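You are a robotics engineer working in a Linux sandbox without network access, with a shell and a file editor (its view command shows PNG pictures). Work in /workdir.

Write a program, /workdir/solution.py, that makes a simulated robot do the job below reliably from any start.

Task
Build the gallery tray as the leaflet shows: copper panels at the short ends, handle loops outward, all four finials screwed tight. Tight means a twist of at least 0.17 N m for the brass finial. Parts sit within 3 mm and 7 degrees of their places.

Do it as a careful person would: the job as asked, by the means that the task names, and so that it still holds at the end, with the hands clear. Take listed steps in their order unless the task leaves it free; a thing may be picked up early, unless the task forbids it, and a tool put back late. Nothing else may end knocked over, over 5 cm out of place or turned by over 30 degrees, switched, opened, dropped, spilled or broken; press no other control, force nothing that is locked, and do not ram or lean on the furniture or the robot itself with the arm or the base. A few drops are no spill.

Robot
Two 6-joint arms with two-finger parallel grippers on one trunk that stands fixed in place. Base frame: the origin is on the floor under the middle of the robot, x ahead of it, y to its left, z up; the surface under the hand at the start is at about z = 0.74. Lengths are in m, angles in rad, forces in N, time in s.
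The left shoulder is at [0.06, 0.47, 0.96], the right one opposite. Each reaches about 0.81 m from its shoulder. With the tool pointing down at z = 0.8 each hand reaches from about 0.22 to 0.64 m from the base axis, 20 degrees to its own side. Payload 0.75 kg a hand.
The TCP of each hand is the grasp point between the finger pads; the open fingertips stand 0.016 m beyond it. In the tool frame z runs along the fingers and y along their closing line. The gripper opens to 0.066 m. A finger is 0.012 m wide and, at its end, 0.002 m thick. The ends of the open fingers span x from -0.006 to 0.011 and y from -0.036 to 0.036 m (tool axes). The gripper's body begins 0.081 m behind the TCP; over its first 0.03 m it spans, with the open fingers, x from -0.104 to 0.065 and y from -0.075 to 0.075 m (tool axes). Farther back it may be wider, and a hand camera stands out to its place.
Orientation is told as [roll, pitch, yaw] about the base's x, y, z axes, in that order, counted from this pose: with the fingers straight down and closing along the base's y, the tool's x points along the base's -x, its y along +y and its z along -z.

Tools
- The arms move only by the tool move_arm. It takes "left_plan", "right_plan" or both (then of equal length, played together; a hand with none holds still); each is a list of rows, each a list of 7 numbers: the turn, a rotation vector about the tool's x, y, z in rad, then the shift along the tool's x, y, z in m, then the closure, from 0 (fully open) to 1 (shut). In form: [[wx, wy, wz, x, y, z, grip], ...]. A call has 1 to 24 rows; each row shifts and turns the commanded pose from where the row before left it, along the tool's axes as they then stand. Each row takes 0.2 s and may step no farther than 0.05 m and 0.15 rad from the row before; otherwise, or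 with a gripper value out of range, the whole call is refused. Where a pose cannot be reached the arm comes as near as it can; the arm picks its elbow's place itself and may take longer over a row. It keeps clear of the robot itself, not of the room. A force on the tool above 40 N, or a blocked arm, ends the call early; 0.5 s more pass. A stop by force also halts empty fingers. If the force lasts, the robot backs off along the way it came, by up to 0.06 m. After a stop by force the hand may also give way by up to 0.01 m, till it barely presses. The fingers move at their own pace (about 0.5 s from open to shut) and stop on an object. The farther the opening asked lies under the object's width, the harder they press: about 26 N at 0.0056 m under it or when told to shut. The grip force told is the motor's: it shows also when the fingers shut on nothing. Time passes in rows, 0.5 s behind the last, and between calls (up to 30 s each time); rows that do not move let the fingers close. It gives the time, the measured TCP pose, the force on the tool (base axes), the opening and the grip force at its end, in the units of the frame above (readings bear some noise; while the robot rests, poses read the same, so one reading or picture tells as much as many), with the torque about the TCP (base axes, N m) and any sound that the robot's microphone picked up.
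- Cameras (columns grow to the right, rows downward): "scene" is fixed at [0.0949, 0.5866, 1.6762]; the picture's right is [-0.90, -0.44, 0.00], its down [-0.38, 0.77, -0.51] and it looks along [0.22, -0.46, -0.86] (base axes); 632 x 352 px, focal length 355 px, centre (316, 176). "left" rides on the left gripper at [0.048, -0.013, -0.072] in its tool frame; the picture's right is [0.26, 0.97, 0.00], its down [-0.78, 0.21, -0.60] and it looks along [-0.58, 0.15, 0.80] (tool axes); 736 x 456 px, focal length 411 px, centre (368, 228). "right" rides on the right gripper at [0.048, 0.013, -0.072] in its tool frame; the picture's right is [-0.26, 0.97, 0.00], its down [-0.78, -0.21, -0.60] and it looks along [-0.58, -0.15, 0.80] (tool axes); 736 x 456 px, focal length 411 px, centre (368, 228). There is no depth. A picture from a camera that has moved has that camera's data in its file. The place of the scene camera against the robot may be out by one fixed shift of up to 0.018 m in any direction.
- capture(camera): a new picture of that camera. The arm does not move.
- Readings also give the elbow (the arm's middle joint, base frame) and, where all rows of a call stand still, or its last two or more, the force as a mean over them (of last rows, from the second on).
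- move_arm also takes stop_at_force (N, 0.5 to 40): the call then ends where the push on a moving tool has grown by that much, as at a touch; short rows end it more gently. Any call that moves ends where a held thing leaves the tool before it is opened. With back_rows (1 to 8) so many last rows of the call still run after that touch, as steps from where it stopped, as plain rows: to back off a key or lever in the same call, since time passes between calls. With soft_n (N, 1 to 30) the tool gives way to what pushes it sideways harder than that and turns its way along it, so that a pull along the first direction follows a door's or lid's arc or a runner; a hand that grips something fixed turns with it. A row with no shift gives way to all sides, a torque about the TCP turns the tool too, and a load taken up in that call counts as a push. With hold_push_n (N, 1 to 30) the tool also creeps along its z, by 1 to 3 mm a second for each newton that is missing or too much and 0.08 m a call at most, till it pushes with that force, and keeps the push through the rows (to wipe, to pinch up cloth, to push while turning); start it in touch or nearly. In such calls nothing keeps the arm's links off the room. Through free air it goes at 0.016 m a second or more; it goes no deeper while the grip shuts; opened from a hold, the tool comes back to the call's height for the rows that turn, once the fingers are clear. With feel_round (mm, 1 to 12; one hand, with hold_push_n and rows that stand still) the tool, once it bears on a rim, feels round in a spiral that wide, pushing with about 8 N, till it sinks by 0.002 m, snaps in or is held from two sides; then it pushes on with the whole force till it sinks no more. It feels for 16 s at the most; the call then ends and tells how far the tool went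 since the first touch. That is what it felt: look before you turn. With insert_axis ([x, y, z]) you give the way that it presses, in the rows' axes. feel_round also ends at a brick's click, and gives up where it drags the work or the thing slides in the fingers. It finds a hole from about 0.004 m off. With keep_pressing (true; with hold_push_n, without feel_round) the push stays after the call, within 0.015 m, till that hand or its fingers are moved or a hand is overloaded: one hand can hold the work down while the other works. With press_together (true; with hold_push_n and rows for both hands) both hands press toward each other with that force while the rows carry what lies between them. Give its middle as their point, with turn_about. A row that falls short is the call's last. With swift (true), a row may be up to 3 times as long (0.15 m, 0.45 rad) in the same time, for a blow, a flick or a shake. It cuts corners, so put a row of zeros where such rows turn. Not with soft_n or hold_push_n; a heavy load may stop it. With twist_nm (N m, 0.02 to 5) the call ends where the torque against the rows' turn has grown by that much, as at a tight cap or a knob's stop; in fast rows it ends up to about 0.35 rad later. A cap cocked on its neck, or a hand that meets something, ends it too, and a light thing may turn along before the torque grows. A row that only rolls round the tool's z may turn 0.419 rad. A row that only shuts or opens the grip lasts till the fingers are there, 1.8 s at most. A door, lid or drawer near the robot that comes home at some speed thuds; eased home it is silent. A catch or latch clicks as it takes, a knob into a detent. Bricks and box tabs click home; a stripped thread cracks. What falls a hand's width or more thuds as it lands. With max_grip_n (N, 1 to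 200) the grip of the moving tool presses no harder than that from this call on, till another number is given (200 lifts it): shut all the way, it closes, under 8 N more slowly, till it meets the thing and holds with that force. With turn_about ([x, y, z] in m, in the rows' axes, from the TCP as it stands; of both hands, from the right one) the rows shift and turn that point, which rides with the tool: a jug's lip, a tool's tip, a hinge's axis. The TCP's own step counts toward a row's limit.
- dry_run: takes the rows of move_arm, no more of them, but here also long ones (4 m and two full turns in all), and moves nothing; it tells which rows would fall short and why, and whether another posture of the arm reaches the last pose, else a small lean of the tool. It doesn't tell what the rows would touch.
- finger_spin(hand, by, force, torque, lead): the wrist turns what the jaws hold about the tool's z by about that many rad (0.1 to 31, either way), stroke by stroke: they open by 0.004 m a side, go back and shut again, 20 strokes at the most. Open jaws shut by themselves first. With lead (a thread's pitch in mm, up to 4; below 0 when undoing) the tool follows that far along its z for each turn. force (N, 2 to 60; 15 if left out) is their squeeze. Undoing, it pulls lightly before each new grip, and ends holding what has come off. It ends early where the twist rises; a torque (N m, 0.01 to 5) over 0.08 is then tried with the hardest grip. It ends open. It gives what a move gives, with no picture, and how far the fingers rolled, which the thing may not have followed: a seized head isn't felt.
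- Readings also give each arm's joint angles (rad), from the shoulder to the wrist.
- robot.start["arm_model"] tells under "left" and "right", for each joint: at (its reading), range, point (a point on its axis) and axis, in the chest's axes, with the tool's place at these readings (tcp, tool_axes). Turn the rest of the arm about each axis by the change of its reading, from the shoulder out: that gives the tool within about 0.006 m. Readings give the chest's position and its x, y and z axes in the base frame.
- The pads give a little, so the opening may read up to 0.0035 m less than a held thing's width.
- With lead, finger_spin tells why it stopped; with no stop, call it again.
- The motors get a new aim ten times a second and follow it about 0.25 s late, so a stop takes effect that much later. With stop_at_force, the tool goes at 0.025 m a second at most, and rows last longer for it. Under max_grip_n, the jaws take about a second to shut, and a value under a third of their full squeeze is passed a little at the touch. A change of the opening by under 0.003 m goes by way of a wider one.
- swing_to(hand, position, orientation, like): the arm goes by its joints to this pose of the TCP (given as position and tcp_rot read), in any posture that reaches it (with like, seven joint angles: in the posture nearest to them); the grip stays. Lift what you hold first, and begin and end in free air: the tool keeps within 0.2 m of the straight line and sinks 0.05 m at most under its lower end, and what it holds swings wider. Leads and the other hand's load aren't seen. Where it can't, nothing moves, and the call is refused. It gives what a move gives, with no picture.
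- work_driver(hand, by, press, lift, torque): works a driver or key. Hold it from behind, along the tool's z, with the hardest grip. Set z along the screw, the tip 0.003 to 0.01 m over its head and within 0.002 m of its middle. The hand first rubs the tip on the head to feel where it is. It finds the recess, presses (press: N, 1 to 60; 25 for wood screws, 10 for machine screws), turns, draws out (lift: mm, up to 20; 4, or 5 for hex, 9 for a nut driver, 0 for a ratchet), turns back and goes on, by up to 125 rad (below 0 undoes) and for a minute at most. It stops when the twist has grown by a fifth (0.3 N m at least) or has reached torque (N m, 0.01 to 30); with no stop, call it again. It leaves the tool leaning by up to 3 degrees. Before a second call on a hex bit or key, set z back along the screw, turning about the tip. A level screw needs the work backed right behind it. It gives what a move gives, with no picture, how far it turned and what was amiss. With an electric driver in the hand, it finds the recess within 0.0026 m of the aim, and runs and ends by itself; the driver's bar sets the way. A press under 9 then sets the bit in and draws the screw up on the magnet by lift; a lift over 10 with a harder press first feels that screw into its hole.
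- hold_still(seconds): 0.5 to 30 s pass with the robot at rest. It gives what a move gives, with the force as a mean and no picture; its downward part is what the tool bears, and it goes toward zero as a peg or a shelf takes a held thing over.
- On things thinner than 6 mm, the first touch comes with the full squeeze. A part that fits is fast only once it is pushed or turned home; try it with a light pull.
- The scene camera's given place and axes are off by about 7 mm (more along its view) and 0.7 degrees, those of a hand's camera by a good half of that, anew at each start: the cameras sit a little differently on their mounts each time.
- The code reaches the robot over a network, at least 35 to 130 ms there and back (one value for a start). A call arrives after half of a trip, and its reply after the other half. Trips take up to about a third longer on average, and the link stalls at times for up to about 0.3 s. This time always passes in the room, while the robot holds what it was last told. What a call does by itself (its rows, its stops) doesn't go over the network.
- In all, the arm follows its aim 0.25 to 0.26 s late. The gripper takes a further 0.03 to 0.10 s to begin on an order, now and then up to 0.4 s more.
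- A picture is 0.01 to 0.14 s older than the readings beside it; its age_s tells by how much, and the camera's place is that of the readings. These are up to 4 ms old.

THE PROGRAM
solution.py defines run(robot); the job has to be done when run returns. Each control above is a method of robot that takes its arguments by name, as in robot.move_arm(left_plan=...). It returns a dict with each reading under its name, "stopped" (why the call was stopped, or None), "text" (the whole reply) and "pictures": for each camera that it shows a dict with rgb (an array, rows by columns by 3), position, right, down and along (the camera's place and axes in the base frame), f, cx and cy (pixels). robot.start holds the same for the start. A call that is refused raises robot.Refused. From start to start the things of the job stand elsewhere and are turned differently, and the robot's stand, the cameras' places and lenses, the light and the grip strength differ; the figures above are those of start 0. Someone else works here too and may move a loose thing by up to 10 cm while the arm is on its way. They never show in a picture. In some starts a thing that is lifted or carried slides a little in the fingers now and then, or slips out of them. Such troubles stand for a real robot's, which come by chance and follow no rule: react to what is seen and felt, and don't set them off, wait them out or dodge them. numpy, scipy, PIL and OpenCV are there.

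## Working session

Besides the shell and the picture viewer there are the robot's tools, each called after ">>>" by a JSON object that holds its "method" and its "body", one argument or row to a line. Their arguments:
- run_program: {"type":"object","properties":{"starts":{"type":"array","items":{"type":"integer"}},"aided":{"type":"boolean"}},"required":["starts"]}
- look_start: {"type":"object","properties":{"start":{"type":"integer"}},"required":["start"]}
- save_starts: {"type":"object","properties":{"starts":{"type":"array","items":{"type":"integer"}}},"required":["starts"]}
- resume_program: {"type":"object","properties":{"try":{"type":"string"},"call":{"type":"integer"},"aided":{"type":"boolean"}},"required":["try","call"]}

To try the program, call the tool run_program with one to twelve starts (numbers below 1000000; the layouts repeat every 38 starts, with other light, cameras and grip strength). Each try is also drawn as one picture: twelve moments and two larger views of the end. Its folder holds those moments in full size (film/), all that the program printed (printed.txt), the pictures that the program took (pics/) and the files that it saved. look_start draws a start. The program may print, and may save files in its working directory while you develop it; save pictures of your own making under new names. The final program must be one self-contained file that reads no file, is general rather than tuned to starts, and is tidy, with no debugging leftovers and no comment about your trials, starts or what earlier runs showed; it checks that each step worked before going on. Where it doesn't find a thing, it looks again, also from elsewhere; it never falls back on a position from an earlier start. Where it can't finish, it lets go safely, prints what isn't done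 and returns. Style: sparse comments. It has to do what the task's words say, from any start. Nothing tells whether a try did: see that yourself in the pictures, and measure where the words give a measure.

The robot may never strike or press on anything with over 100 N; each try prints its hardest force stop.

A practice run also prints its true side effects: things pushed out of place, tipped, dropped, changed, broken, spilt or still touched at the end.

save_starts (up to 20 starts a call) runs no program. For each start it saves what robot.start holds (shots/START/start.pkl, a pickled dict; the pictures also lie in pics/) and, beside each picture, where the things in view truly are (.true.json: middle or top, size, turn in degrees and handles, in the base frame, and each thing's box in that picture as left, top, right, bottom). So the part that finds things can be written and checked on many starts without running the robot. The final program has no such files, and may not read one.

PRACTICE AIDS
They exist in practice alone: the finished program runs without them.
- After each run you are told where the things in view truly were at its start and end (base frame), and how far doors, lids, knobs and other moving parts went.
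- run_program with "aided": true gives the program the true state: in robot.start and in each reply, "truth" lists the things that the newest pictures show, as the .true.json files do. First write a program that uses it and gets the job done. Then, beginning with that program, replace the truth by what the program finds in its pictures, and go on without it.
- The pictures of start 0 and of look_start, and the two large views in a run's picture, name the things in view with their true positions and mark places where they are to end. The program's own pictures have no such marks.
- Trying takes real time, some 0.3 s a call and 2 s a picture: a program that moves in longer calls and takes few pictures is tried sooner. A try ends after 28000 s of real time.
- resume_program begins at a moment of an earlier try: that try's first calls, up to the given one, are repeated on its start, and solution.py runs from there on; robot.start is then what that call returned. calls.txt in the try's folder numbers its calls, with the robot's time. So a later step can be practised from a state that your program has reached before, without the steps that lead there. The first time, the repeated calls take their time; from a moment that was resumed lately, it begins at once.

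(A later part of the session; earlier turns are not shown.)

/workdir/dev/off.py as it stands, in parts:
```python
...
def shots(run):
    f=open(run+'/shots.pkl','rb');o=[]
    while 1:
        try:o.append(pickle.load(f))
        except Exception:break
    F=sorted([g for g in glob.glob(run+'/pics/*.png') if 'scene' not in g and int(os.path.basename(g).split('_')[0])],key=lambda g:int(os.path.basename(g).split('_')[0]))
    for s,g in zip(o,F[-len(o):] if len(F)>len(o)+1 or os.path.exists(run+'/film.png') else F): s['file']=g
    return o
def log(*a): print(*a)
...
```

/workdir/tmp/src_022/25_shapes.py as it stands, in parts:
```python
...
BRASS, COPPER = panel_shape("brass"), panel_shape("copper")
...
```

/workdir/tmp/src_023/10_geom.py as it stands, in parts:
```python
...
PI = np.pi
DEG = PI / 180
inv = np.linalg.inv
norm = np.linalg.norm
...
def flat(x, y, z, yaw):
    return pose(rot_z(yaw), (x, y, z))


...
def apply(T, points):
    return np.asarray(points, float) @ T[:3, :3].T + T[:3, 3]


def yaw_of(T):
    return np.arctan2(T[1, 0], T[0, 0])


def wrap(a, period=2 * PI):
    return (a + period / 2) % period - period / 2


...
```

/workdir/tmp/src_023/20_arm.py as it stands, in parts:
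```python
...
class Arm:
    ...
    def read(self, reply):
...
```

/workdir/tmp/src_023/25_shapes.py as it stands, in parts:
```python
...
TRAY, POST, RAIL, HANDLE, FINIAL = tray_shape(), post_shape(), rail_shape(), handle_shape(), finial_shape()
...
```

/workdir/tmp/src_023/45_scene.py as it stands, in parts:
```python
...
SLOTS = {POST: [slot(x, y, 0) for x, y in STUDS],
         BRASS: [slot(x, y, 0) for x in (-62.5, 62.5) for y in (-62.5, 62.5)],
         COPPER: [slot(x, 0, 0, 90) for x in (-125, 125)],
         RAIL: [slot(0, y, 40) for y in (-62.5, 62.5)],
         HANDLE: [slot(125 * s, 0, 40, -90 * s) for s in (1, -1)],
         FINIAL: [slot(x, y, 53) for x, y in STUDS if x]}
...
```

```bash
cd /workdir; for r in runs/023_*; do echo "== $r $(grep END $r/log.txt | cut -c1-120)"; grep -E "TROUBLE|CRASH|REFUSED|reply" $r/log.txt | grep -v "dev drop" | cut -c1-130 | head -12; done
```

```text
== runs/023_start1038 [1538 2441s p317] END {} 4 (280, 211)
[138 218s p54]   reply move_arm {'heard': 'thud'}
[305 481s p86]   reply move_arm {'heard': 'thud'}
[383 620s p101]   reply move_arm {'heard': 'thud'}
[463 749s p120]   reply move_arm {'heard': 'thud'}
[693 1149s p169]   reply move_arm {'stopped': 'stopped in row 8 (right hand): the held thing left the tool; the commanded pose is 
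[693 1149s p169] TROUBLE stopped in row 8 (right hand): the held thing left the tool; the commanded pose is now the measured one
[721 1192s p177]   reply move_arm {'heard': 'thud'}
[889 1454s p212]   reply move_arm {'stopped': 'stopped in row 8 (left hand): the held thing left the tool; the commanded pose is n
[889 1454s p212] TROUBLE stopped in row 8 (left hand): the held thing left the tool; the commanded pose is now the measured one
[1137 1821s p254]   reply move_arm {'stopped': 'stopped in row 4 (right hand): the torque grew by the amount asked; the commanded 
[1245 1973s p269]   reply move_arm {'stopped': 'stopped in row 7 (right hand): the torque grew by the amount asked; the commanded 
[1351 2139s p285]   reply move_arm {'stopped': 'stopped in row 14 (left hand): the torque grew by the amount asked; the commanded 
== runs/023_start1052 [1226 2049s p268] END {} 4 (274, 158)
[258 443s p77]   reply move_arm {'heard': 'thud'}
[282 487s p83]   reply move_arm {'heard': 'thud'}
[626 1032s p162]   reply move_arm {'stopped': 'stopped in row 9 (left hand): the held thing left the tool; the commanded pose is n
[626 1032s p162] TROUBLE stopped in row 9 (left hand): the held thing left the tool; the commanded pose is now the measured one
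[651 1074s p168]   reply move_arm {'heard': 'thud'}
[676 1115s p174]   reply move_arm {'heard': 'thud'}
[750 1229s p190]   reply move_arm {'heard': 'thud'}
[875 1452s p213]   reply move_arm {'stopped': 'stopped in row 8 (right hand): the torque grew by the amount asked; the commanded p
[962 1591s p226]   reply move_arm {'stopped': 'stopped in row 7 (right hand): the torque grew by the amount asked; the commanded p
[1068 1770s p242]   reply move_arm {'stopped': 'stopped in row 8 (left hand): the torque grew by the amount asked; the commanded p
[1122 1852s p251]   reply move_arm {'stopped': 'stopped in row 9 (left hand): the held thing left the tool; the commanded pose is 
[1122 1852s p251] TROUBLE stopped in row 9 (left hand): the held thing left the tool; the commanded pose is now the measured one
== runs/023_start1054 [799 1393s p202] END {'copper panel': 1, 'rail': 2, 'handle': 2, 'finial': 4} 0 (273, 169)
[118 210s p50]   reply move_arm {'heard': 'thud'}
[221 373s p71]   reply move_arm {'heard': 'thud'}
[394 665s p108]   reply move_arm {'stopped': 'stopped in row 7 (right hand): the held thing left the tool; the commanded pose is n
[394 665s p108] TROUBLE stopped in row 7 (right hand): the held thing left the tool; the commanded pose is now the measured one
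[498 827s p132]   reply move_arm {'heard': 'thud'}
[576 947s p152]   reply move_arm {'heard': 'thud'}
[601 990s p159]   reply move_arm {'heard': 'thud'}
== runs/023_start1066 [1119 1819s p230] END {} 4 (283, 125)
[173 303s p61]   reply move_arm {'heard': 'thud'}
[452 738s p120]   reply move_arm {'heard': 'thud'}
[721 1149s p168]   reply move_arm {'heard': 'thud'}
[803 1302s p183]   reply move_arm {'stopped': 'stopped in row 7 (right hand): the torque grew by the amount asked; the commanded p
[892 1445s p196]   reply move_arm {'stopped': 'stopped in row 9 (right hand): the torque grew by the amount asked; the commanded p
[998 1620s p212]   reply move_arm {'stopped': 'stopped in row 7 (left hand): the torque grew by the amount asked; the commanded po
[1102 1800s p228]   reply move_arm {'stopped': 'stopped in row 7 (left hand): the torque grew by the amount asked; the commanded p
== runs/023_start152 [1036 1627s p213] END {} 4 (277, 105)
[248 399s p75]   reply move_arm {'heard': 'thud'}
[250 401s p76]   reply move_arm {'stopped': 'stopped in row 1 (left hand): the held thing left the tool; the commanded pose is now
[250 401s p76] TROUBLE stopped in row 1 (left hand): the held thing left the tool; the commanded pose is now the measured one
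[717 1104s p166]   reply move_arm {'stopped': 'stopped in row 15 (right hand): the torque grew by the amount asked; the commanded 
[804 1242s p179]   reply move_arm {'stopped': 'stopped in row 12 (right hand): the torque grew by the amount asked; the commanded 
[907 1418s p195]   reply move_arm {'stopped': 'stopped in row 6 (left hand): the torque grew by the amount asked; the commanded po
[1015 1605s p211]   reply move_arm {'stopped': 'stopped in row 7 (left hand): the torque grew by the amount asked; the commanded p
== runs/023_start156 [989 1533s p201] END {} 4 (270, 98)
[675 1020s p153]   reply move_arm {'stopped': 'stopped in row 8 (right hand): the torque grew by the amount asked; the commanded p
[768 1176s p167]   reply move_arm {'stopped': 'stopped in row 11 (right hand): the torque grew by the amount asked; the commanded 
[869 1345s p183]   reply move_arm {'stopped': 'stopped in row 7 (left hand): the torque grew by the amount asked; the commanded po
[969 1512s p199]   reply move_arm {'stopped': 'stopped in row 9 (left hand): the torque grew by the amount asked; the commanded po
== runs/023_start159 [1095 1661s p225] END {} 4 (274, 121)
[684 1004s p160] TROUBLE the finial is not in the fingers
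[769 1144s p175]   reply move_arm {'stopped': 'stopped in row 9 (right hand): the torque grew by the amount asked; the commanded p
[854 1275s p188]   reply move_arm {'stopped': 'stopped in row 7 (right hand): the torque grew by the amount asked; the commanded p
[962 1453s p204]   reply move_arm {'stopped': 'stopped in row 4 (left hand): the torque grew by the amount asked; the commanded po
[1077 1641s p223]   reply move_arm {'stopped': 'stopped in row 15 (left hand): the torque grew by the amount asked; the commanded 
== runs/023_start162 [1208 1825s p236] END {} 4 (270, 124)
[420 649s p108] TROUBLE the left arm fell short
[631 943s p149] TROUBLE a rail is not where it should be
[888 1326s p190]   reply move_arm {'stopped': 'stopped in row 4 (right hand): the torque grew by the amount asked; the commanded p
[977 1463s p203]   reply move_arm {'stopped': 'stopped in row 8 (right hand): the torque grew by the amount asked; the commanded p
[1071 1622s p218]   reply move_arm {'stopped': 'stopped in row 15 (left hand): the torque grew by the amount asked; the commanded 
[1186 1802s p234]   reply move_arm {'stopped': 'stopped in row 8 (left hand): the torque grew by the amount asked; the commanded p
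== runs/023_start163 [1142 1747s p231] END {} 4 (273, 123)
[240 373s p74] TROUBLE the post is not in the fingers
[822 1248s p183]   reply move_arm {'stopped': 'stopped in row 15 (right hand): the torque grew by the amount asked; the commanded 
[912 1385s p196]   reply move_arm {'stopped': 'stopped in row 15 (right hand): the torque grew by the amount asked; the commanded 
[1016 1548s p212]   reply move_arm {'stopped': 'stopped in row 10 (left hand): the torque grew by the amount asked; the commanded 
[1122 1727s p229]   reply move_arm {'stopped': 'stopped in row 7 (left hand): the torque grew by the amount asked; the commanded p
== runs/023_start168 [1049 1634s p219] END {} 4 (277, 112)
[272 443s p81] TROUBLE the post is not in the fingers
[722 1142s p172]   reply move_arm {'stopped': 'stopped in row 8 (right hand): the torque grew by the amount asked; the commanded p
[808 1274s p185]   reply move_arm {'stopped': 'stopped in row 9 (right hand): the torque grew by the amount asked; the commanded p
[925 1439s p201]   reply move_arm {'stopped': 'stopped in row 14 (right hand): the torque grew by the amount asked; the commanded 
[1031 1614s p217]   reply move_arm {'stopped': 'stopped in row 5 (left hand): the torque grew by the amount asked; the commanded p
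== runs/023_start169 [1048 1664s p212] END {} 4 (273, 101)
[733 1151s p165]   reply move_arm {'stopped': 'stopped in row 8 (right hand): the torque grew by the amount asked; the commanded p
[820 1288s p178]   reply move_arm {'stopped': 'stopped in row 9 (right hand): the torque grew by the amount asked; the commanded p
[924 1462s p194]   reply move_arm {'stopped': 'stopped in row 5 (left hand): the torque grew by the amount asked; the commanded po
[1025 1638s p210]   reply move_arm {'stopped': 'stopped in row 13 (left hand): the torque grew by the amount asked; the commanded 
== runs/023_start175 [1132 1674s p226] END {} 4 (272, 114)
[554 823s p139] TROUBLE a rail is not where it should be
[771 1149s p175]   reply move_arm {'stopped': 'stopped in row 8 (right hand): the torque grew by the amount asked; the commanded p
[887 1304s p190]   reply move_arm {'stopped': 'stopped in row 8 (right hand): the torque grew by the amount asked; the commanded p
[1005 1487s p208]   reply move_arm {'stopped': 'stopped in row 5 (left hand): the torque grew by the amount asked; the commanded p
[1109 1649s p224]   reply move_arm {'stopped': 'stopped in row 8 (left hand): the torque grew by the amount asked; the commanded p
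```

```bash
cd /workdir && cat tmp/lg.sh; grep -n -A400 DEVDROP runs/023_start1054/log.txt | tail -150 | grep -E "DEVDROP|INSPECT|found|guess|MOVE|gone" | awk '{ if ($4!="guess" || $7>15) print }' | tail -40 | cut -c1-120
```

```text
#!/bin/bash
# lg.sh RUN from to
awk -v a=$2 -v b=$3 '{n=substr($1,2)+0; if ($1 ~ /^\[/ && n>=a && n<=b) print}' /workdir/runs/$1/log.txt | grep -v -E "${4:-ease}" | sed -E 's/ +/ /g; s/\[ /[/g; s/ \]/]/g; s/([0-9])\.([] ])/\1\2/g' | cut -c1-${W:-200}
357-[563 930s p149] MOVE copper panel 3.92 left [527.7 374.5 771.5] [408.8  10.8 750.3] t10 x0 w3/21 RELAY
367:[577 948s p152] DEVDROP copper panel [530.2 263.4 885.7]
370-[581 952s p153] INSPECT [527.9 308.5 760. ]
372-[588 969s p156]     found copper panel 281 0.733 [508.2 333.4 763.5] [ 0. 10.  0.] 
373-[588 969s p156] MOVE copper panel 0.103 left [501.3 269.2 771.5] [409.5 135.4 750.1] t0 x0 w3/21 
383:[602 991s p159] DEVDROP copper panel [410.  133.2 881.9]
386-[606 995s p160] INSPECT [437.9 175.9 760. ]
387-[614 1014s p163]     found copper panel 363 0.878 [452.7 166.9 747.9] [0.  9.5 3.3] 
388-[614 1014s p163] MOVE copper panel 16.2 left [452.7 166.9 747.9] SLIDE [  0.   0. -10.] [64.3 10.6 49.9] [-28.   28.
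396-[627 1042s p165] INSPECT [426.6 195.9 760. ]
397-[635 1061s p168]     found copper panel 423 0.852 [445.1 177.6 741.5] [ 0. 10.  0.] 
398-[635 1061s p168] MOVE copper panel 5.47 left [508.2 333.4 763.5] [511.3 352.6 763.5] t15 x-35 w39/49 EDGE
406-[645 1080s p170] MOVE copper panel 3.12 right [508.2 333.6 764.1] [ 407.2 -114.7  750.1] t0 x15 w3/21 
441-[688 1147s p177] MOVE copper panel 8.73 left [445.1 177.6 741.5] SLIDE [-1.9 -4.6 -8.7] [-65.5  19.8   2.2] [-36.9  
449-[702 1173s p179] INSPECT [408.5 194.  760. ]
450-[710 1193s p182]     found copper panel 454 0.929 [438.1 179.  741.5] [ 0. 10.  0.] 
451-[710 1193s p182] MOVE copper panel 7.77 left [438.1 179.  741.5] SLIDE [-1.9 -4.6 -8.7] [-65.5  19.8   2.1] [-36.9  
459-[723 1217s p184] INSPECT [400.8 195.2 760. ]
460-[731 1237s p187]     found copper panel 396 0.918 [432.4 180.  741.4] [ 0. 10.  0.] 
461-[731 1237s p187] MOVE copper panel 21.3 left [432.4 180.  741.4] SLIDE [  0.   0. -10.] [-70.1  16.5  21.5] [-40.   
469-[745 1267s p189] INSPECT [395.6 180.2 760. ]
470-[753 1287s p192]     found copper panel 425 0.922 [399.1 181.3 741.5] [ 0. 10.  0.] 
471-[753 1287s p192] MOVE copper panel 21.2 left [399.1 181.3 741.5] SLIDE [  0.  -0. -10.] [-71.   16.5  19.5] [-40.   
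479-[766 1313s p194] INSPECT [361.9 183.  760. ]
480-[774 1332s p197]     found copper panel 397 0.851 [367.7 182.4 741.5] [ 0.  10.   0.1] 
481-[774 1332s p197] MOVE copper panel 2.94 left [367.7 182.4 741.5] SLIDE [ -0.   0. -10.] [62.4 15.  -6.4] [29.2 27.3 
489-[788 1362s p199] INSPECT [396.5 207.6 760. ]
490-[796 1381s p202]     found copper panel 383 0.819 [387.8 197.1 741.6] [ 0. 10.  0.] 
```

```bash
cd /workdir && W=150 tmp/lg.sh 023_start162 405 440; echo; W=150 tmp/lg.sh 023_start162 612 645; echo;  W=150 tmp/lg.sh 023_start175 535 570; echo; W=150 tmp/lg.sh 023_start1052 1100 1150
```

```text
[405 627s p106] sink 24 29.9 [1.4 -0.7] [-1.5 3.4 4.3]
[409 630s p107] load 0.595 [-0 -120 0 3.1 0 1.3]
[409 630s p107] tray 226 0.84 [0.4 0.6 -0.3 -0.2 0.1 0.6] [0.9 0.8 1.2 0.1 0.1 0.1]
[411 636s p107] thread 40 17.5 [-0.4 1.7] [0.2 -0.3 0.2]
[415 639s p108] load 0.608 [-0 -60 0 1.5 -0 1.9]
[415 639s p108] tray 227 0.923 [0 0.5 -3.5 -1.5 -0.8 0.6] [0.9 0.9 1.2 0.1 0.1 0.1]
[417 645s p108] thread 40 16.4 [-6.6 8.6] [-0.3 1 -0.1]
[420 649s p108] TROUBLE the left arm fell short
[420 649s p108] MOVE brass panel 4.32 left [526.1 220.1 771.7] [383 -2.3 750.6] t30 x-15 w3/21 RELAY
[424 654s p109] load 0.637 [-0 -0 -0 -0.4 0 0.4]
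[424 654s p109] tray 258 0.822 [0 -0 4.7 1.4 1.2 0.4] [0.9 0.9 1.1 0.1 0.1 0.2]
[427 656s p110] load 0.624 [-0 0 -0 -0 -0 -0]
[427 656s p110] tray 234 0.88 [0.3 -0.1 1 -0.1 0.2 0.4] [0.9 0.9 1.1 0.1 0.1 0.1]
[429 662s p110] thread 40 -7.88 [0.5 0.8] [1 -0.4 0.2]
[430 663s p110] sink 24 24.1 [0.7 1] [-0.4 0 0.2]
[431 664s p110] sink 11 12 [1.1 0.6] [-0.4 0.2 0.2]
[432 666s p110] sink -2 1.72 [1.1 0.3] [-2.2 3.5 5.3]
[432 666s p110] seated 1.72 [1.4 0.3] [-2.2 3.5 5.3]
[433 667s p110] MOVE brass panel 0.271 right [381.6 -0.9 769.9] [378.4 -125.9 750.4] t10 x0 w3/21 
[437 676s p111] tray 370 0.879 [0.3 0.5 -0.2 -0.1 -0.2 0.2] [0.9 0.9 1 0.1 0.1 0.2]
[437 676s p111] part 85 0.934 0.945 [-0 0 1.3 -2.2 -1.1 0]

[615 915s p146] tray 530 0.828 [0.6 0.2 -0.6 -0.2 -0.3 0.4] [0.9 0.9 0.7 0.1 0.1 0.2]
[615 915s p146] part 72 0.643 0.96 [-0 0 4.4 -0.3 -0.2 -0.1]
[615 915s p146] MOVE rail 6.08 right [591.1 30.1 744.3] SLIDE [3 3 -9.1] [124.4 0.5 20.5] [-30 -120 0]
[617 921s p147] part 149 0.716 0.97 [0 0 1.7 -0 0.1 0.1]
[623 928s p147] pressed [-0.2 0.7 0.3] [-3.5 -1.6 0.3]
[625 934s p147] slid [-30.7 -120.8 -1.8] [4.1 -0.6 -2.7]
[629 939s p148] part 23 0.256 0 [0 -0 69.8 23.7 -25.4 0]
[631 943s p149] part 41 0.268 0 [-0 -0 68.1 6.9 -17.8 -0]
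[631 943s p149] TROUBLE a rail is not where it should be
[633 946s p150] tray 548 0.83 [0.2 0.9 0.4 0.2 0.2 0.5] [1 0.9 0.7 0 0.1 0.1]
[633 946s p150] INSPECT [560.7 -91.5 760]
[641 963s p153] found rail 180 0.641 [649.8 -4.8 744.5] [0 0 10] 
[641 963s p153] PULL [-0 60 -0.1] copper panel 0.169 left
[644 973s p154] tray 519 0.815 [0.1 -0.3 1.4 0 -0.3 0.2] [0.9 0.8 0.8 0.1 0.1 0.1]

[535 799s p135] sink -2 -0.842 [-0 -0.8] [-0.7 -2.3 5]
[535 799s p135] seated -0.842 [-0 -0.8] [-0.7 -2.3 5]
[539 803s p136] tray 482 0.753 [0.6 0.6 0 0 -0 0.3] [0.9 0.9 0.8 0.1 0.1 0.2]
[539 803s p136] part 82 0.707 0.958 [0 0 3.1 -1.2 -0.6 -0.1]
[539 803s p136] MOVE rail 7.61 right [611.2 -103.4 744.2] SLIDE [4.1 4.1 -8.2] [1.5 -2 20.4] [-30 0 0]
[541 805s p137] part 116 0.667 0.966 [0 -0 0.3 0.3 0.2 -0.1]
[547 813s p137] pressed [2.1 1.9 2.5] [-3.9 -2.7 3.4]
[548 815s p137] slid [-30.2 -1 -1.8] [4.8 2.4 -2.6]
[552 819s p138] part 98 0.438 0.121 [0 -0 -134.7 -6 20.6 -0]
[554 823s p139] part 55 0.241 0.121 [-0 0 -128.4 -1.8 19.4 0]
[554 823s p139] TROUBLE a rail is not where it should be
[556 826s p140] tray 519 0.8 [0 0.8 1.1 -0 -0 0.2] [1 0.9 0.8 0 0.1 0.1]
[556 826s p140] INSPECT [579.1 -106.5 760]
[564 843s p143] found rail 168 0.64 [614.3 -2.5 744.5] [0 0 10] 
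[564 843s p143] MOVE rail 8.04 left [614.3 -2.5 744.5] [500.4 -72.8 790.1] t45 x-80 w22/36 
[567 856s p144] part 162 0.704 0.891 [-0 -0 1 -0.1 0.5 -0.5]

[1100 1816s p247] MOVE finial 0.786 left [235 30 754] [300.3 114.8 803] t0 x0 w23/37 
[1105 1831s p248] part 45 0.429 0.749 [0 -0 0 1.1 -0.2 -0]
[1110 1836s p249] part 36 0.36 0.856 [0 0 0 0.2 -0.2 0]
[1113 1840s p250] part 47 0.452 0.802 [0 0 0 0.2 -0 -0.1]
[1118 1845s p251] part 40 0.4 0.856 [0 0 0 -0.2 -0.1 0.2]
[1120 1848s p251] at grasp [4.3 -2.2 0.7 -0.9 -0.6 2.2] [-0.3 0.3 1.3]
[1121 1849s p251] gap 22.6 [0.8 0.4 0.3 0.4 -0.2 -2.5]
[1122 1852s p251] reply move_arm {'stopped': 'stopped in row 9 (left hand): the held thing left the tool; the commanded pose is now the measured one',
[1122 1852s p251] TROUBLE stopped in row 9 (left hand): the held thing left the tool; the commanded pose is now the measured one
[1127 1860s p252] tray 483 0.859 [-0.1 -0.2 0.3 0 -0.1 0.1] [1 0.9 0.9 0.1 0.1 0.1]
[1127 1860s p252] INSPECT [234.4 29 760]
[1136 1885s p255] found finial 104 0.631 [228.6 40 754] [0 0 10] 
[1136 1885s p255] MOVE finial 2.26 left [228.6 40 754] [300.3 114.8 803.1] t0 x0 w23/37 
[1140 1901s p256] part 43 0.413 0.802 [-0 -0 0 0.2 0.1 -0.2]
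[1145 1906s p257] part 37 0.37 0.963 [-0 0 0 -0.2 -0 0.3]
[1147 1910s p257] at grasp [3.7 0.1 2.3 0.6 -0.1 -0.2] [0 0.9 1.5]
[1148 1911s p257] gap 22.6 [-4.4 0.1 1.5 -0.2 0.4 -1.8]
```

```bash
cd /workdir && W=150 tmp/lg.sh 023_start163 228 253; echo; W=150 tmp/lg.sh 023_start168 260 285; echo;  W=150 tmp/lg.sh 023_start159 672 697; echo; W=150 tmp/lg.sh 023_start1054 688 790 "ease|INSP|found"
```

```text
[230 362s p73] part 64 0.577 0.92 [0 0 -14.3 -0.3 -0.3 -0.1]
[235 366s p74] part 79 0.782 0.92 [0 0 7.4 0.2 -0 -0.4]
[237 369s p74] at grasp [-5.5 -4.1 5.2 -2.1 2.7 -1.7] [-1.4 0.1 0.3]
[239 370s p74] gap 19.5 [8.5 7.9 -7.6 1.4 -2.8 -1.1]
[240 373s p74] TROUBLE the post is not in the fingers
[243 376s p75] tray 717 0.818 [1.4 0.6 -0.2 0.2 -0.4 -0.2] [0.9 0.7 0.6 0 0.1 0.1]
[243 376s p75] INSPECT [626.6 151.1 760]
[250 390s p78] found post 161 0.728 [632.8 111.8 749.3] [10 0 0.1] 
[250 390s p78] MOVE post 4.72 left [698.2 321 760] [355 -90 740] t30 x0 w20/36 RELAY
[253 401s p79] part 78 0.703 0.92 [-0 0 8.6 -0.4 0 -0]

[262 431s p80] tray 680 0.826 [0 -1 2.4 -0.5 -0.1 0.1] [0.8 0.7 0.5 0.1 0.1 0.1]
[262 431s p80] part 65 0.586 0.92 [-0 -0 -28.5 -3.1 -0.9 0.2]
[267 435s p81] part 75 0.676 0.92 [0 0 8.7 0.2 0.1 -0]
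[269 438s p81] at grasp [0.8 0.7 2.3 -0.1 -0.1 -0.5] [0 0.8 0.8]
[270 439s p81] gap 19.5 [-0.7 -0.8 -1.2 -0.5 -0 -0.3]
[272 443s p81] TROUBLE the post is not in the fingers
[275 446s p82] tray 703 0.795 [0.3 0.9 -1.7 -0.1 0.3 0.2] [0.9 0.8 0.7 0 0.1 0.1]
[275 446s p82] INSPECT [339.1 -139.5 760]
[283 464s p85] found post 154 0.702 [331.8 -161.6 760.1] [10 0 0] 
[283 464s p85] MOVE post 7.05 right [331.8 -161.6 760.1] [385 0 750] t-45 x0 w20/36 RELAY

[673 990s p158] tray 481 0.839 [-0.2 -0 -4.5 -1 -0.9 0.4] [1 0.9 0.9 0.1 0.1 0.1]
[673 990s p158] MOVE finial 0.554 right [458.5 -292.6 754] [373.8 -128.3 803.4] t0 x0 w23/37 
[675 993s p159] part 62 0.596 0.963 [0 -0 0 -0.3 0.1 0]
[680 997s p160] part 52 0.542 0.963 [0 -0 -0 0.1 0 -0.1]
[682 1000s p160] at grasp [0 -5.8 -0.7 -0.2 0.2 -0.1] [-0.9 1.1 0.9]
[683 1001s p160] gap 23 [3.9 4.2 4.6 -0 -0.5 -0.4]
[684 1004s p160] TROUBLE the finial is not in the fingers
[687 1007s p161] tray 480 0.836 [-0.2 0.1 -0.4 -0 0 0.3] [1 0.9 0.9 0.1 0.1 0.2]
[687 1007s p161] INSPECT [458.9 -292.5 760]
[694 1023s p164] found finial 95.1 0.625 [417.6 -264.1 752] [10 0 0] 
[694 1023s p164] MOVE finial 0.585 right [554.8 -257.2 754] [498.7 -130.5 803.4] t0 x0 w23/37 
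[696 1031s p165] part 59 0.567 0.963 [-0 -0 0 -0.3 0.1 -0]

[688 1147s p177] tray 426 0.893 [0.2 0.3 0.5 0.1 -0.1 0.3] [0.9 0.8 0.7 0 0.1 0.1]
[688 1147s p177] part 123 0.695 0.94 [0 0 -6.8 -0.4 0.2 -0.2]
[688 1147s p177] MOVE copper panel 8.73 left [445.1 177.6 741.5] SLIDE [-1.9 -4.6 -8.7] [-65.5 19.8 2.2] [-36.9 15.5 0]
[691 1156s p178] part 128 0.766 0.892 [-0 -2.3 -0 0 0 0.1]
[697 1164s p178] pressed [1.4 -0.5 -0.4] [-4 1.4 1.2]
[698 1166s p178] slid [-35.2 15.8 0.1] [4.3 -1.1 -2]
[702 1173s p179] tray 561 0.797 [-0.1 0.1 0.5 -0.1 -0.2 0.2] [0.9 0.9 0.7 0 0.1 0.1]
[710 1193s p182] MOVE copper panel 7.77 left [438.1 179 741.5] SLIDE [-1.9 -4.6 -8.7] [-65.5 19.8 2.1] [-36.9 15.6 0]
[712 1200s p183] part 125 0.753 0.892 [0 0.2 -0 -0.3 -0 0.3]
[718 1208s p183] pressed [1.4 -0.3 1.5] [-2.4 1.3 0.6]
[719 1211s p183] slid [-36.2 15.7 0.2] [3.2 -1.8 -1.4]
[723 1217s p184] tray 568 0.799 [-0.1 0.2 -0.2 0.1 -0.1 0.1] [0.9 0.9 0.7 0 0.1 0.1]
[731 1237s p187] MOVE copper panel 21.3 left [432.4 180 741.4] SLIDE [0 0 -10] [-70.1 16.5 21.5] [-40 0.4 0]
[734 1249s p188] part 148 0.886 0.955 [0 0.5 -0 -0.2 -0.2 0.4]
[740 1257s p188] pressed [-3.2 1 -2] [-3.6 2.1 2.8]
[741 1259s p188] slid [-40.1 0.7 -0.9] [1.5 -0.5 -0.8]
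[745 1267s p189] tray 562 0.793 [-0.1 0.3 0.1 0.3 0.2 0.1] [0.9 0.9 0.7 0 0.1 0.1]
[753 1287s p192] MOVE copper panel 21.2 left [399.1 181.3 741.5] SLIDE [0 -0 -10] [-71 16.5 19.5] [-40 1.8 0]
[755 1297s p193] part 119 0.862 0.955 [0 1.6 -0 -0.4 -0.2 0.4]
[761 1305s p193] pressed [-0.1 0.8 -0.6] [-0.3 0.3 0.3]
[762 1307s p193] slid [-37.7 2.1 -0] [2.7 -1.5 -2.2]
[766 1313s p194] tray 573 0.807 [-0.1 0.2 -0.5 -0.1 0.1 0.2] [0.9 0.8 0.7 0 0.1 0.1]
[774 1332s p197] MOVE copper panel 2.94 left [367.7 182.4 741.5] SLIDE [-0 0 -10] [62.4 15 -6.4] [29.2 27.3 0]
[777 1344s p198] part 123 0.737 0.955 [0 1.6 -0 -0.2 -0.3 0.3]
[783 1352s p198] pressed [0.3 1.3 -0.3] [-2.2 1.5 8.5]
[784 1354s p198] slid [28.8 26.3 0] [-0.4 -0.5 0.4]
[788 1362s p199] tray 560 0.781 [-0 0.1 0.5 -0.1 -0.2 0.1] [0.9 0.9 0.7 0 0.1 0.1]
```

```bash
cd /workdir && W=170 tmp/lg.sh 023_start162 385 420 "tray|part"; cat tmp/cl.py; python3 tmp/cl.py 023_start162 408 420 | cut -c1-330
```

```text
[385 598s p101] ease [0.2 -0.4 0.3] [-0.6 0.2 -1 1.4 -0 -0.7] [0.4 -1.5 0.7 -1.3 -0.4 0.4]
[387 600s p102] ease [-0.2 -0 -0.3] [0.5 -0.5 2.1 -0.2 -3.6 1.3] [0.2 -1.3 -0 -1.3 0.9 -0.1]
[388 601s p102] at grasp [-0.7 -3.4 0.4 -0.2 0.3 0.7] [1 -1.1 1.7]
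[389 602s p102] gap 2.2 [0.7 3.4 -0.4 0.2 -0.2 -0.8]
[390 602s p103] taken 0.479 [-0 0 0 -1.6 0 -0.4]
[393 608s p104] load 0.505 [-0 0 0 0 0 0.4]
[394 610s p104] ease [0.5 0.8 0.9] [1.4 -7.8 13.5 -3.4 -9.7 1.1] [-0.3 1.4 -4.8 -0.1 4.3 -0.5]
[395 611s p104] ease [0.7 1.3 -0.1] [1.3 -1 0.8 4.4 3.4 -5] [-0.7 1.7 -5 -1.6 3 1.3]
[396 611s p105] load 0.585 [0 -0 0 0 -0 -0]
[397 613s p105] ease [0.4 -0.5 -0.5] [-0.5 4.4 -7.4 3.2 3.2 -4.8] [-0.6 0.2 -2.4 -2.7 1.9 3]
[398 617s p105] thread 40 -3.65 [-0.7 -1.5] [-0.9 2.8 4.7]
[400 619s p105] ease [-0.7 -1 1.2] [-2.1 1.2 -6.4 3.2 4.3 -4.3] [0.2 -0.2 -0.2 -3.9 0.4 4.5]
[401 620s p105] ease [0.2 -0.8 0.4] [0.3 2 -3.9 -3.5 -0.1 4.7] [0.1 -0.9 1.2 -2.6 0.5 2.9]
[402 620s p106] load 0.566 [-0 -60 -0 1.6 0 1.2]
[403 621s p106] ease [-1.2 -0.5 -1.2] [-0.9 4.9 -6.1 -2.8 5.4 2.5] [0.4 -2.6 3.3 -1.6 -1.4 2]
[404 626s p106] thread 40 -5.18 [0 -1.4] [1.2 -0.1 3.6]
[405 627s p106] sink 24 29.9 [1.4 -0.7] [-1.5 3.4 4.3]
[407 630s p106] ease [1.6 -1.7 2.9] [0 -3.6 0.8 0.4 -11.1 4.3] [0.4 -1.4 3.1 -1.8 2.5 0.5]
[408 630s p106] ease [-0.5 -1.3 2.6] [-0.3 0.1 -7.3 -5.1 4.5 1.3] [0.5 -1.4 5.6 0 0.9 -0]
[409 630s p107] load 0.595 [-0 -120 0 3.1 0 1.3]
[410 632s p107] ease [-3.6 5.8 8.1] [1.3 -74.6 120.5 -6.1 -34 7.3] [0 12 -12 2.2 12 -2.6]
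[411 636s p107] thread 40 17.5 [-0.4 1.7] [0.2 -0.3 0.2]
[413 638s p107] ease [-4.5 6.6 -3] [-2.1 -24.4 51.9 5.9 5.9 -2.6] [0.8 12 -12 0.1 9.9 -1.6]
[414 639s p107] ease [-2.5 5.3 2.5] [1.2 -34.7 57 -0.8 0.9 0.4] [0.3 12 -12 0.4 9.6 -1.8]
[415 639s p108] load 0.608 [-0 -60 0 1.5 -0 1.9]
[416 641s p108] ease [-8.1 13.2 10.3] [-0.5 -43.2 46.9 1.3 5.1 -2.8] [0.5 12 -12 -0.1 7.8 -0.8]
[417 645s p108] thread 40 16.4 [-6.6 8.6] [-0.3 1 -0.1]
[420 649s p108] TROUBLE the left arm fell short
[420 649s p108] MOVE brass panel 4.32 left [526.1 220.1 771.7] [383 -2.3 750.6] t30 x-15 w3/21 RELAY
exec(open('dev/off.py').read())
C=calls('runs/'+sys.argv[1])
for i in range(int(sys.argv[2]),int(sys.argv[3])+1):
    k,kw,r=C[i];h='left' if 'left_plan' in kw or 'left' in kw.values() else 'right'
    if isinstance(r,dict) and h+'_position' in r:
        a=Arm(FakeRobot(C[0]),h);a.read(r);print(i,k[:5],h[0],len(kw.get(h+'_plan',[])),np.array(r[h+'_position'])*1e3,a.q,a.stretch(a.tcp).round(3),r[h+'_ft_force'],round(a.gap*1e3,1),r.get('heard') or '',(r['stopped'] or '')[:60])
408 move_ l 1 [ 379.  -114.7  838.7] [-1.    1.05  0.66 -0.26  1.04  0.71] 0.59 [1.2, -1.4, 4.3] 2.2  
410 move_ l 1 [ 376.4 -109.1  838.9] [-1.02  1.2   0.32 -0.16  1.33  0.61] 0.605 [-1.4, 3.2, -0.6] 2.2  
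411 move_ l 18 [ 379.5 -113.2  842.3] [-1.03  1.23  0.25 -0.15  1.34  0.6 ] 0.606 [0.2, -0.3, 0.2] 2.2  
412 move_ l 5 [ 373.2 -101.9  838.9] [-1.03  1.23  0.25 -0.15  1.41  0.59] 0.606 [-0.2, 1.0, -1.5] 2.2  
413 move_ l 1 [ 375.7 -105.3  839.8] [-1.03  1.23  0.25 -0.15  1.39  0.59] 0.606 [-0.1, 0.1, -0.8] 2.2  
414 move_ l 1 [ 377.6 -106.6  839.3] [-1.02  1.23  0.25 -0.15  1.37  0.6 ] 0.606 [-0.7, 0.0, -1.5] 2.2  
416 move_ l 1 [ 372.9 -101.   840.1] [-1.03  1.23  0.24 -0.12  1.42  0.59] 0.606 [0.8, 0.3, -0.4] 2.2  
417 move_ l 19 [ 374.3 -105.6  840.1] [-1.04  1.25  0.2  -0.12  1.41  0.59] 0.606 [-0.3, 1.0, -0.1] 2.2  
418 move_ l 5 [368.9 -94.7 834.3] [-1.03  1.22  0.27 -0.12  1.44  0.58] 0.606 [-0.1, -0.5, -1.4] 2.2  
419 move_ l 4 [363.5 -85.9 869.7] [-1.03  1.    0.6  -0.12  1.3   0.61] 0.594 [3.6, -7.8, -1.5] 2.2  
420 move_ l 1 [365.3 -88.3 846.4] [-1.03  1.2   0.28 -0.12  1.48  0.58] 0.605 [-2.1, 2.7, -0.6] 2.2  
```

```bash
cd /workdir && export OMP_NUM_THREADS=1; cat > tmp/g5.py <<'E'
exec(open('dev/off.py').read())
NT={'post':POST,'rail':RAIL,'handle':HANDLE,'finial':FINIAL,'brass panel':BRASS,'copper panel':COPPER}
for run in sorted(glob.glob('runs/02[23]_*')):
    if 'END {} 4' not in open(run+'/log.txt').read(): continue
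    S=shots(run);last={}
    for s in S[-45:]:
        tr=[t for t in s['truth'] if 'tray' in t['name']]
        if not tr: continue
        if not last and run.endswith('152'): print(tr[0],s['truth'][1])
        W=flat(*tr[0]['centre'][:2],.75,tr[0]['yaw']*DEG if 'yaw' in tr[0] else tr[0]['turn']*DEG)
        for t in s['truth']:
            for n,sh in NT.items():
                if n in t['name']:
                    p=apply(inv(W),t['centre']);k=int(np.argmin([norm(p-apply(L,sh.middle)) for L in SLOTS[sh]]));L=SLOTS[sh][k]
                    last[sh,k]=(norm(p-apply(L,sh.middle))*1e3,abs(wrap(t.get('yaw',t.get('turn'))*DEG-yaw_of(W@L),PI/2))/DEG)
    print(run[-4:],len(last),' '.join('%s %.1f/%.0f'%(sh.name[:4],max([v[0] for (a,k),v in last.items() if a is sh]+[0]),max([v[1] for (a,k),v in last.items() if a is sh]+[0])) for sh in SLOTS))
E
python3 tmp/g5.py; for r in runs/023_start15[26] runs/023_start175; do grep -E "tighten|stroke" $r/log.txt | awk '{ if ($4=="stroke") printf "s%s ", $6; else printf "%s/%s ", $5, $7}'; echo; done | cut -c1-1500
```

```text
1032 18 post 1.0/3 bras 1.0/0 copp 1.1/0 rail 1.3/0 hand 1.7/0 fini 103.0/38
1041 16 post 1.6/0 bras 2.0/0 copp 1.1/0 rail 1.5/0 hand 2.2/0 fini 0.0/0
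t115 16 post 1.2/4 bras 1.0/0 copp 1.1/0 rail 1.3/0 hand 1.7/0 fini 0.0/0
t117 16 post 1.1/0 bras 2.0/0 copp 1.4/1 rail 1.2/0 hand 1.9/0 fini 0.0/0
t119 17 post 1.4/0 bras 1.2/1 copp 1.6/1 rail 1.4/0 hand 2.3/1 fini 165.1/21
t122 16 post 0.6/1 bras 1.2/0 copp 1.1/0 rail 1.0/0 hand 2.0/0 fini 0.0/0
t128 16 post 1.1/1 bras 1.3/0 copp 1.6/0 rail 0.8/0 hand 1.2/0 fini 0.0/0
t136 16 post 0.9/0 bras 1.9/0 copp 1.7/0 rail 0.8/0 hand 2.2/0 fini 0.0/0
t139 15 post 2.0/1 bras 2.3/0 copp 2.4/0 rail 1.6/0 hand 1.1/0 fini 0.0/0
t150 16 post 2.1/4 bras 2.0/1 copp 1.6/1 rail 1.5/1 hand 1.9/1 fini 0.0/0
1038 15 post 1.3/1 bras 1.8/0 copp 1.6/0 rail 1.1/0 hand 1.8/0 fini 0.0/0
1052 15 post 0.8/5 bras 0.9/1 copp 1.3/0 rail 0.7/0 hand 1.4/0 fini 0.0/0
1066 15 post 1.8/0 bras 1.9/0 copp 2.2/1 rail 1.0/0 hand 1.1/0 fini 0.0/0
{'name': 'oblong tray', 'centre': [0.386, 0.058, 0.777], 'size': [0.294, 0.169, 0.075], 'yaw': 95.0, 'tilt': 0, 'foot_top_z': [0.74, 0.815]} {'name': 'grooved post', 'centre': [0.312, 0.176, 0.77], 'size': [0.02, 0.02, 0.04], 'yaw': -175.0, 'tilt': 0, 'foot_top_z': [0.75, 0.79]}
t152 15 post 1.4/3 bras 1.9/0 copp 2.0/0 rail 1.6/0 hand 1.5/0 fini 0.0/0
t156 15 post 1.6/1 bras 2.1/1 copp 1.9/1 rail 1.2/1 hand 1.7/0 fini 0.0/0
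t159 15 post 0.5/0 bras 1.7/0 copp 1.1/0 rail 1.9/0 hand 2.3/0 fini 0.0/0
t162 15 post 1.8/6 bras 1.7/0 copp 1.5/0 rail 1.2/0 hand 2.6/0 fini 0.0/0
t163 19 post 1.7/1 bras 2.1/0 copp 1.9/0 rail 1.6/0 hand 2.3/0 fini 1.7/44
t168 15 post 1.7/1 bras 2.3/1 copp 2.2/1 rail 1.3/0 hand 1.2/0 fini 0.0/0
t169 15 post 1.4/0 bras 1.9/0 copp 2.0/0 rail 1.1/0 hand 2.6/0 fini 0.0/0
t175 17 post 2.3/1 bras 2.9/0 copp 2.2/1 rail 1.1/1 hand 2.4/1 fini 1.8/17
s0.069 s0.0332 s0.00756 s0.038 s0.0139 s0.0656 s-0.0744 -0.849/-0.0371 -0.738/0.228 -0.651/0.23 -0.592/0.339 s0.0431 s0.0455 s0.00926 s0.06 s0.049 s0.0242 s0.0282 s-0.00943 -0.859/0.111 -0.73/0.291 -0.661/0.325 s0.0603 s-0.0393 s-0.0209 s0.0192 s0.0302 s0.0297 s0.000218 s0.0207 -0.881/0.161 -0.792/0.09 -0.629/-0.0706 -0.51/0.201 -0.437/0.291 -0.359/0.321 s0.00104 s0.0101 s-0.00958 s0.0287 s-0.04 s0.0393 s0.0295 s-0.0799 -0.859/0.00939 -0.725/0.14 -0.645/0.21 -0.571/0.219 -0.502/0.259 -0.428/0.349 
s0.0491 s0.0401 s0.00944 s-0.00967 s0.0495 s0.0295 s0.0103 s-0.0203 -0.862/0.0799 -0.703/0.0299 -0.582/0.28 -0.51/0.31 s0.00933 s0.021 s0.0497 s0.0385 s0.0402 s0.00992 s0.0103 s-0.06 -0.884/0.31 -0.812/0.39 s0.0706 s0.0526 s0.0506 s0.0244 s0.00426 s0.00931 s0.0125 s-0.031 -0.885/0.295 -0.817/0.387 s0.0843 s0.0254 s0.0165 s0.057 s0.013 s0.0253 s-0.0223 s-0.0468 -0.868/0.0846 -0.697/-0.0346 -0.58/0.193 -0.502/0.253 -0.437/0.337 
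s0.0101 s0.0303 s0.0699 s0.002 s0.0587 s0.052 s0.0381 s-0.129 -0.877/0.227 -0.796/0.19 -0.701/0.111 -0.536/-0.0407 -0.421/0.221 -0.339/0.271 -0.268/0.323 s0.0056 s0.0231 s0.0027 s0.0435 s0.058 s0.0198 s0.0528 s-0.0197 -0.886/0.26 -0.803/0.261 -0.727/0.214 -0.629/0.169 -0.543/0.0514 -0.384/-0.04 -0.264/0.207 -0.196/0.356 s0.0111 s0.0207 s0.0499 s0.0497 s0.0596 s0.03 s-0.000601 s-0.0996 -0.864/0.0103 -0.724/0.14 -0.648/0.14 -0.569/0.14 -0.5/0.281 -0.426/0.31 s-0.0101 s-0.0297 s0.0403 s-0.0201 s-0.000578 s0.00935 s0.0196 s0.0302 -0.881/0.22 -0.806/0.28 -0.723/0.23 -0.635/0.2 -0.548/0.0801 -0.38/-0.0102 -0.261/0.28 -0.193/0.361 
```

```bash
cd /workdir && export OMP_NUM_THREADS=1; cat > tmp/g6.py <<'E'
exec(open('dev/off.py').read())
import collections
H=collections.Counter();E=collections.Counter()
for run in sorted(glob.glob('runs/02[023]_*')+glob.glob('runs/018*')):
    S=shots(run);seq={}
    for i,s in enumerate(S):
        tr=[t for t in s['truth'] or [] if 'tray' in t['name']]
        if not tr: continue
        W=flat(*tr[0]['centre'][:2],.75,tr[0]['yaw']*DEG)
        for t in s['truth']:
            if 'post' in t['name']:
                p=apply(inv(W),t['centre']);d=[norm(p-apply(L,POST.middle)) for L in SLOTS[POST]];k=int(np.argmin(d))
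                if d[k]<.004:
                    e=round(wrap(t['yaw']*DEG-yaw_of(W),PI/2)/DEG);q=seq.setdefault(k,[]);n=sum(x[2] for x in s['scene'][1])
                    if not q or abs(q[-1][1]-e)>1: q.append((n,e))
                    seq[k,0]=e
    for k in range(6):
        if k in seq: H[max(abs(e) for _,e in seq[k])]+=1;E[abs(seq[k,0])]+=1
    print(run[5:],[(k,seq[k]) for k in range(6) if k in seq and max(abs(e) for _,e in seq[k])>4])
print(sorted(H.items()),sorted(E.items()))
E
python3 tmp/g6.py | grep -v "\[\]$"
```

```text
018_start19 [(1, [(1, 0), (8, -5)]), (5, [(6, 0), (7, -5)])]
018_start20 [(3, [(4, 0), (9, -5), (9, 0)])]
020_start1003 [(5, [(5, 0), (7, -5)])]
020_start101 [(0, [(1, 1), (6, -1), (6, -4), (6, -6), (6, 4), (6, -6), (9, -3), (10, -1)])]
020_start107 [(4, [(1, 0), (10, 2), (12, 0), (13, -6)]), (5, [(5, 0), (13, 5)])]
020_start77 [(0, [(0, 0), (10, -3), (10, -1), (13, 5)]), (1, [(2, 0), (10, 5), (11, 0), (13, -6)])]
022_start1032 [(3, [(3, 0), (10, 2), (10, 0), (10, 2), (10, 0), (10, 4), (10, 0), (10, 5), (10, 2)])]
022_start1039 [(1, [(0, 1), (8, -6), (8, 5)])]
022_start115 [(0, [(0, 0), (8, -2), (8, 0), (10, -2), (10, -6), (11, 0), (13, 5), (17, 3)]), (1, [(2, 0), (13, -6), (17, 0)]), (2, [(3, 0), (7, 5), (7, 0)])]
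022_start139 [(2, [(0, 0), (6, 2), (6, -5), (6, 1), (6, 3), (6, 1), (6, 3), (8, 0), (9, 2), (10, -5), (16, 0)]), (4, [(3, 0), (6, 2), (6, 0), (6, 5), (6, 1)]), (5, [(5, 1), (6, -1), (6, 4), (6, 6), (6, 4), (6, 0)])]
023_start1052 [(2, [(1, 0), (10, -6)])]
023_start152 [(2, [(3, 0), (10, 3), (10, 6), (16, 2)]), (3, [(0, 0), (10, -5), (16, -3)])]
023_start162 [(0, [(0, -1), (8, 5), (8, 0), (10, 4), (10, 0), (13, 5)]), (1, [(1, -1), (10, 1), (11, -2), (13, -6)])]
[(0, 136), (1, 32), (2, 40), (3, 18), (4, 6), (5, 12), (6, 10)] [(0, 180), (1, 44), (2, 12), (3, 3), (4, 4), (5, 9), (6, 2)]
```

```bash
cd /workdir && export OMP_NUM_THREADS=1; grep -l "" runs/0{18,20,22,23}_*/log.txt | while read f; do grep -H "is not where" $f | head -3 | cut -c6-100; done; cat > tmp/g7.py <<'E'
exec(open('dev/off.py').read())
for run in sorted(glob.glob('runs/02[023]_*')+glob.glob('runs/018*')):
    S=shots(run);R=[t['centre'][:2]+[t['yaw']/1e3] for s in S for t in s['truth'] or [] if 'rack' in t['name']]
    T=np.array([t['centre'][:2] for s in S for t in s['truth'] or [] if 'tray' in t['name']]);j=norm(np.diff(T,axis=0),axis=1)
    print(run[5:],(np.ptp(R,axis=0)*1e3).round() if R else None,(j[j>.006]*1e3).round(),open(run+'/log.txt').read().count('PULL'),end=' | ')
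E
python3 tmp/g7.py
```

```text
018_start6/log.txt:[481 784s p122] TROUBLE a rail is not where it was
018_start8/log.txt:[805 1266s p174] TROUBLE a finial is not where it was
020_start1001/log.txt:[221 361s p66] TROUBLE a post is not where it should be
020_start1007/log.txt:[581 873s p156] TROUBLE a finial is not where it should be
020_start1009/log.txt:[218 349s p66] TROUBLE a post is not where it should be
020_start107/log.txt:[936 1463s p200] TROUBLE a finial is not where it should be
020_start19/log.txt:[857 1330s p183] TROUBLE a finial is not where it should be
020_start19/log.txt:[863 1345s p186] TROUBLE a finial is not where it should be
020_start77/log.txt:[565 868s p140] TROUBLE a rail is not where it should be
020_start81/log.txt:[192 323s p63] TROUBLE a post is not where it should be
020_start98/log.txt:[400 640s p120] TROUBLE a post is not where it should be
022_start1039/log.txt:[391 597s p108] TROUBLE a brass panel is not where it should be
022_start1039/log.txt:[450 723s p125] TROUBLE a brass panel is not where it should be
022_start1039/log.txt:[532 893s p150] TROUBLE a brass panel is not where it should be
022_start150/log.txt:[492 766s p128] TROUBLE a rail is not where it should be
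023_start162/log.txt:[631 943s p149] TROUBLE a rail is not where it should be
023_start175/log.txt:[554 823s p139] TROUBLE a rail is not where it should be
018_start1 None [64.] 1 | 018_start13 None [] 0 | 018_start15 None [21.] 1 | 018_start19 None [] 0 | 018_start20 None [] 0 | 018_start3 None [] 0 | 018_start6 None [] 0 | 018_start8 None [8. 8.] 2 | 020_start1001 None [] 0 | 020_start1003 None [] 0 | 020_start1007 None [] 0 | 020_start1009 None [] 0 | 020_start101 None [ 9. 49.] 1 | 020_start107 None [44.] 2 | 020_start19 None [] 0 | 020_start20 None [] 0 | 020_start77 None [54. 58.] 2 | 020_start79 None [] 0 | 020_start81 None [28.] 1 | 020_start98 None [28.] 1 | 022_start1028 None [9.] 1 | 022_start1032 None [] 0 | 022_start1039 None [10.] 0 | 022_start1041 None [26.] 1 | 022_start115 None [51. 59. 23.] 3 | 022_start117 None [38.] 1 | 022_start119 None [58.  6.  8. 49.] 1 | 022_start122 None [8. 6.] 2 | 022_start128 None [] 0 | 022_start136 None [32. 58. 57.] 3 | 022_start139 None [10. 80.] 1 | 022_start150 None [] 0 | 023_start1038 None [30. 20. 31.] 3 | 023_start1052 None [] 0 | 023_start1054 None [] 0 | 023_start1066 None [ 7. 37.] 2 | 023_start152 None [48.] 1 | 023_start156 None [70. 41.] 2 | 023_start159 None [32.] 1 | 023_start162 None [ 7. 59.] 2 | 023_start163 None [45. 33.] 2 | 023_start168 None [25.] 1 | 023_start169 None [71.] 1 | 023_start175 None [60. 45.] 2 | 
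```

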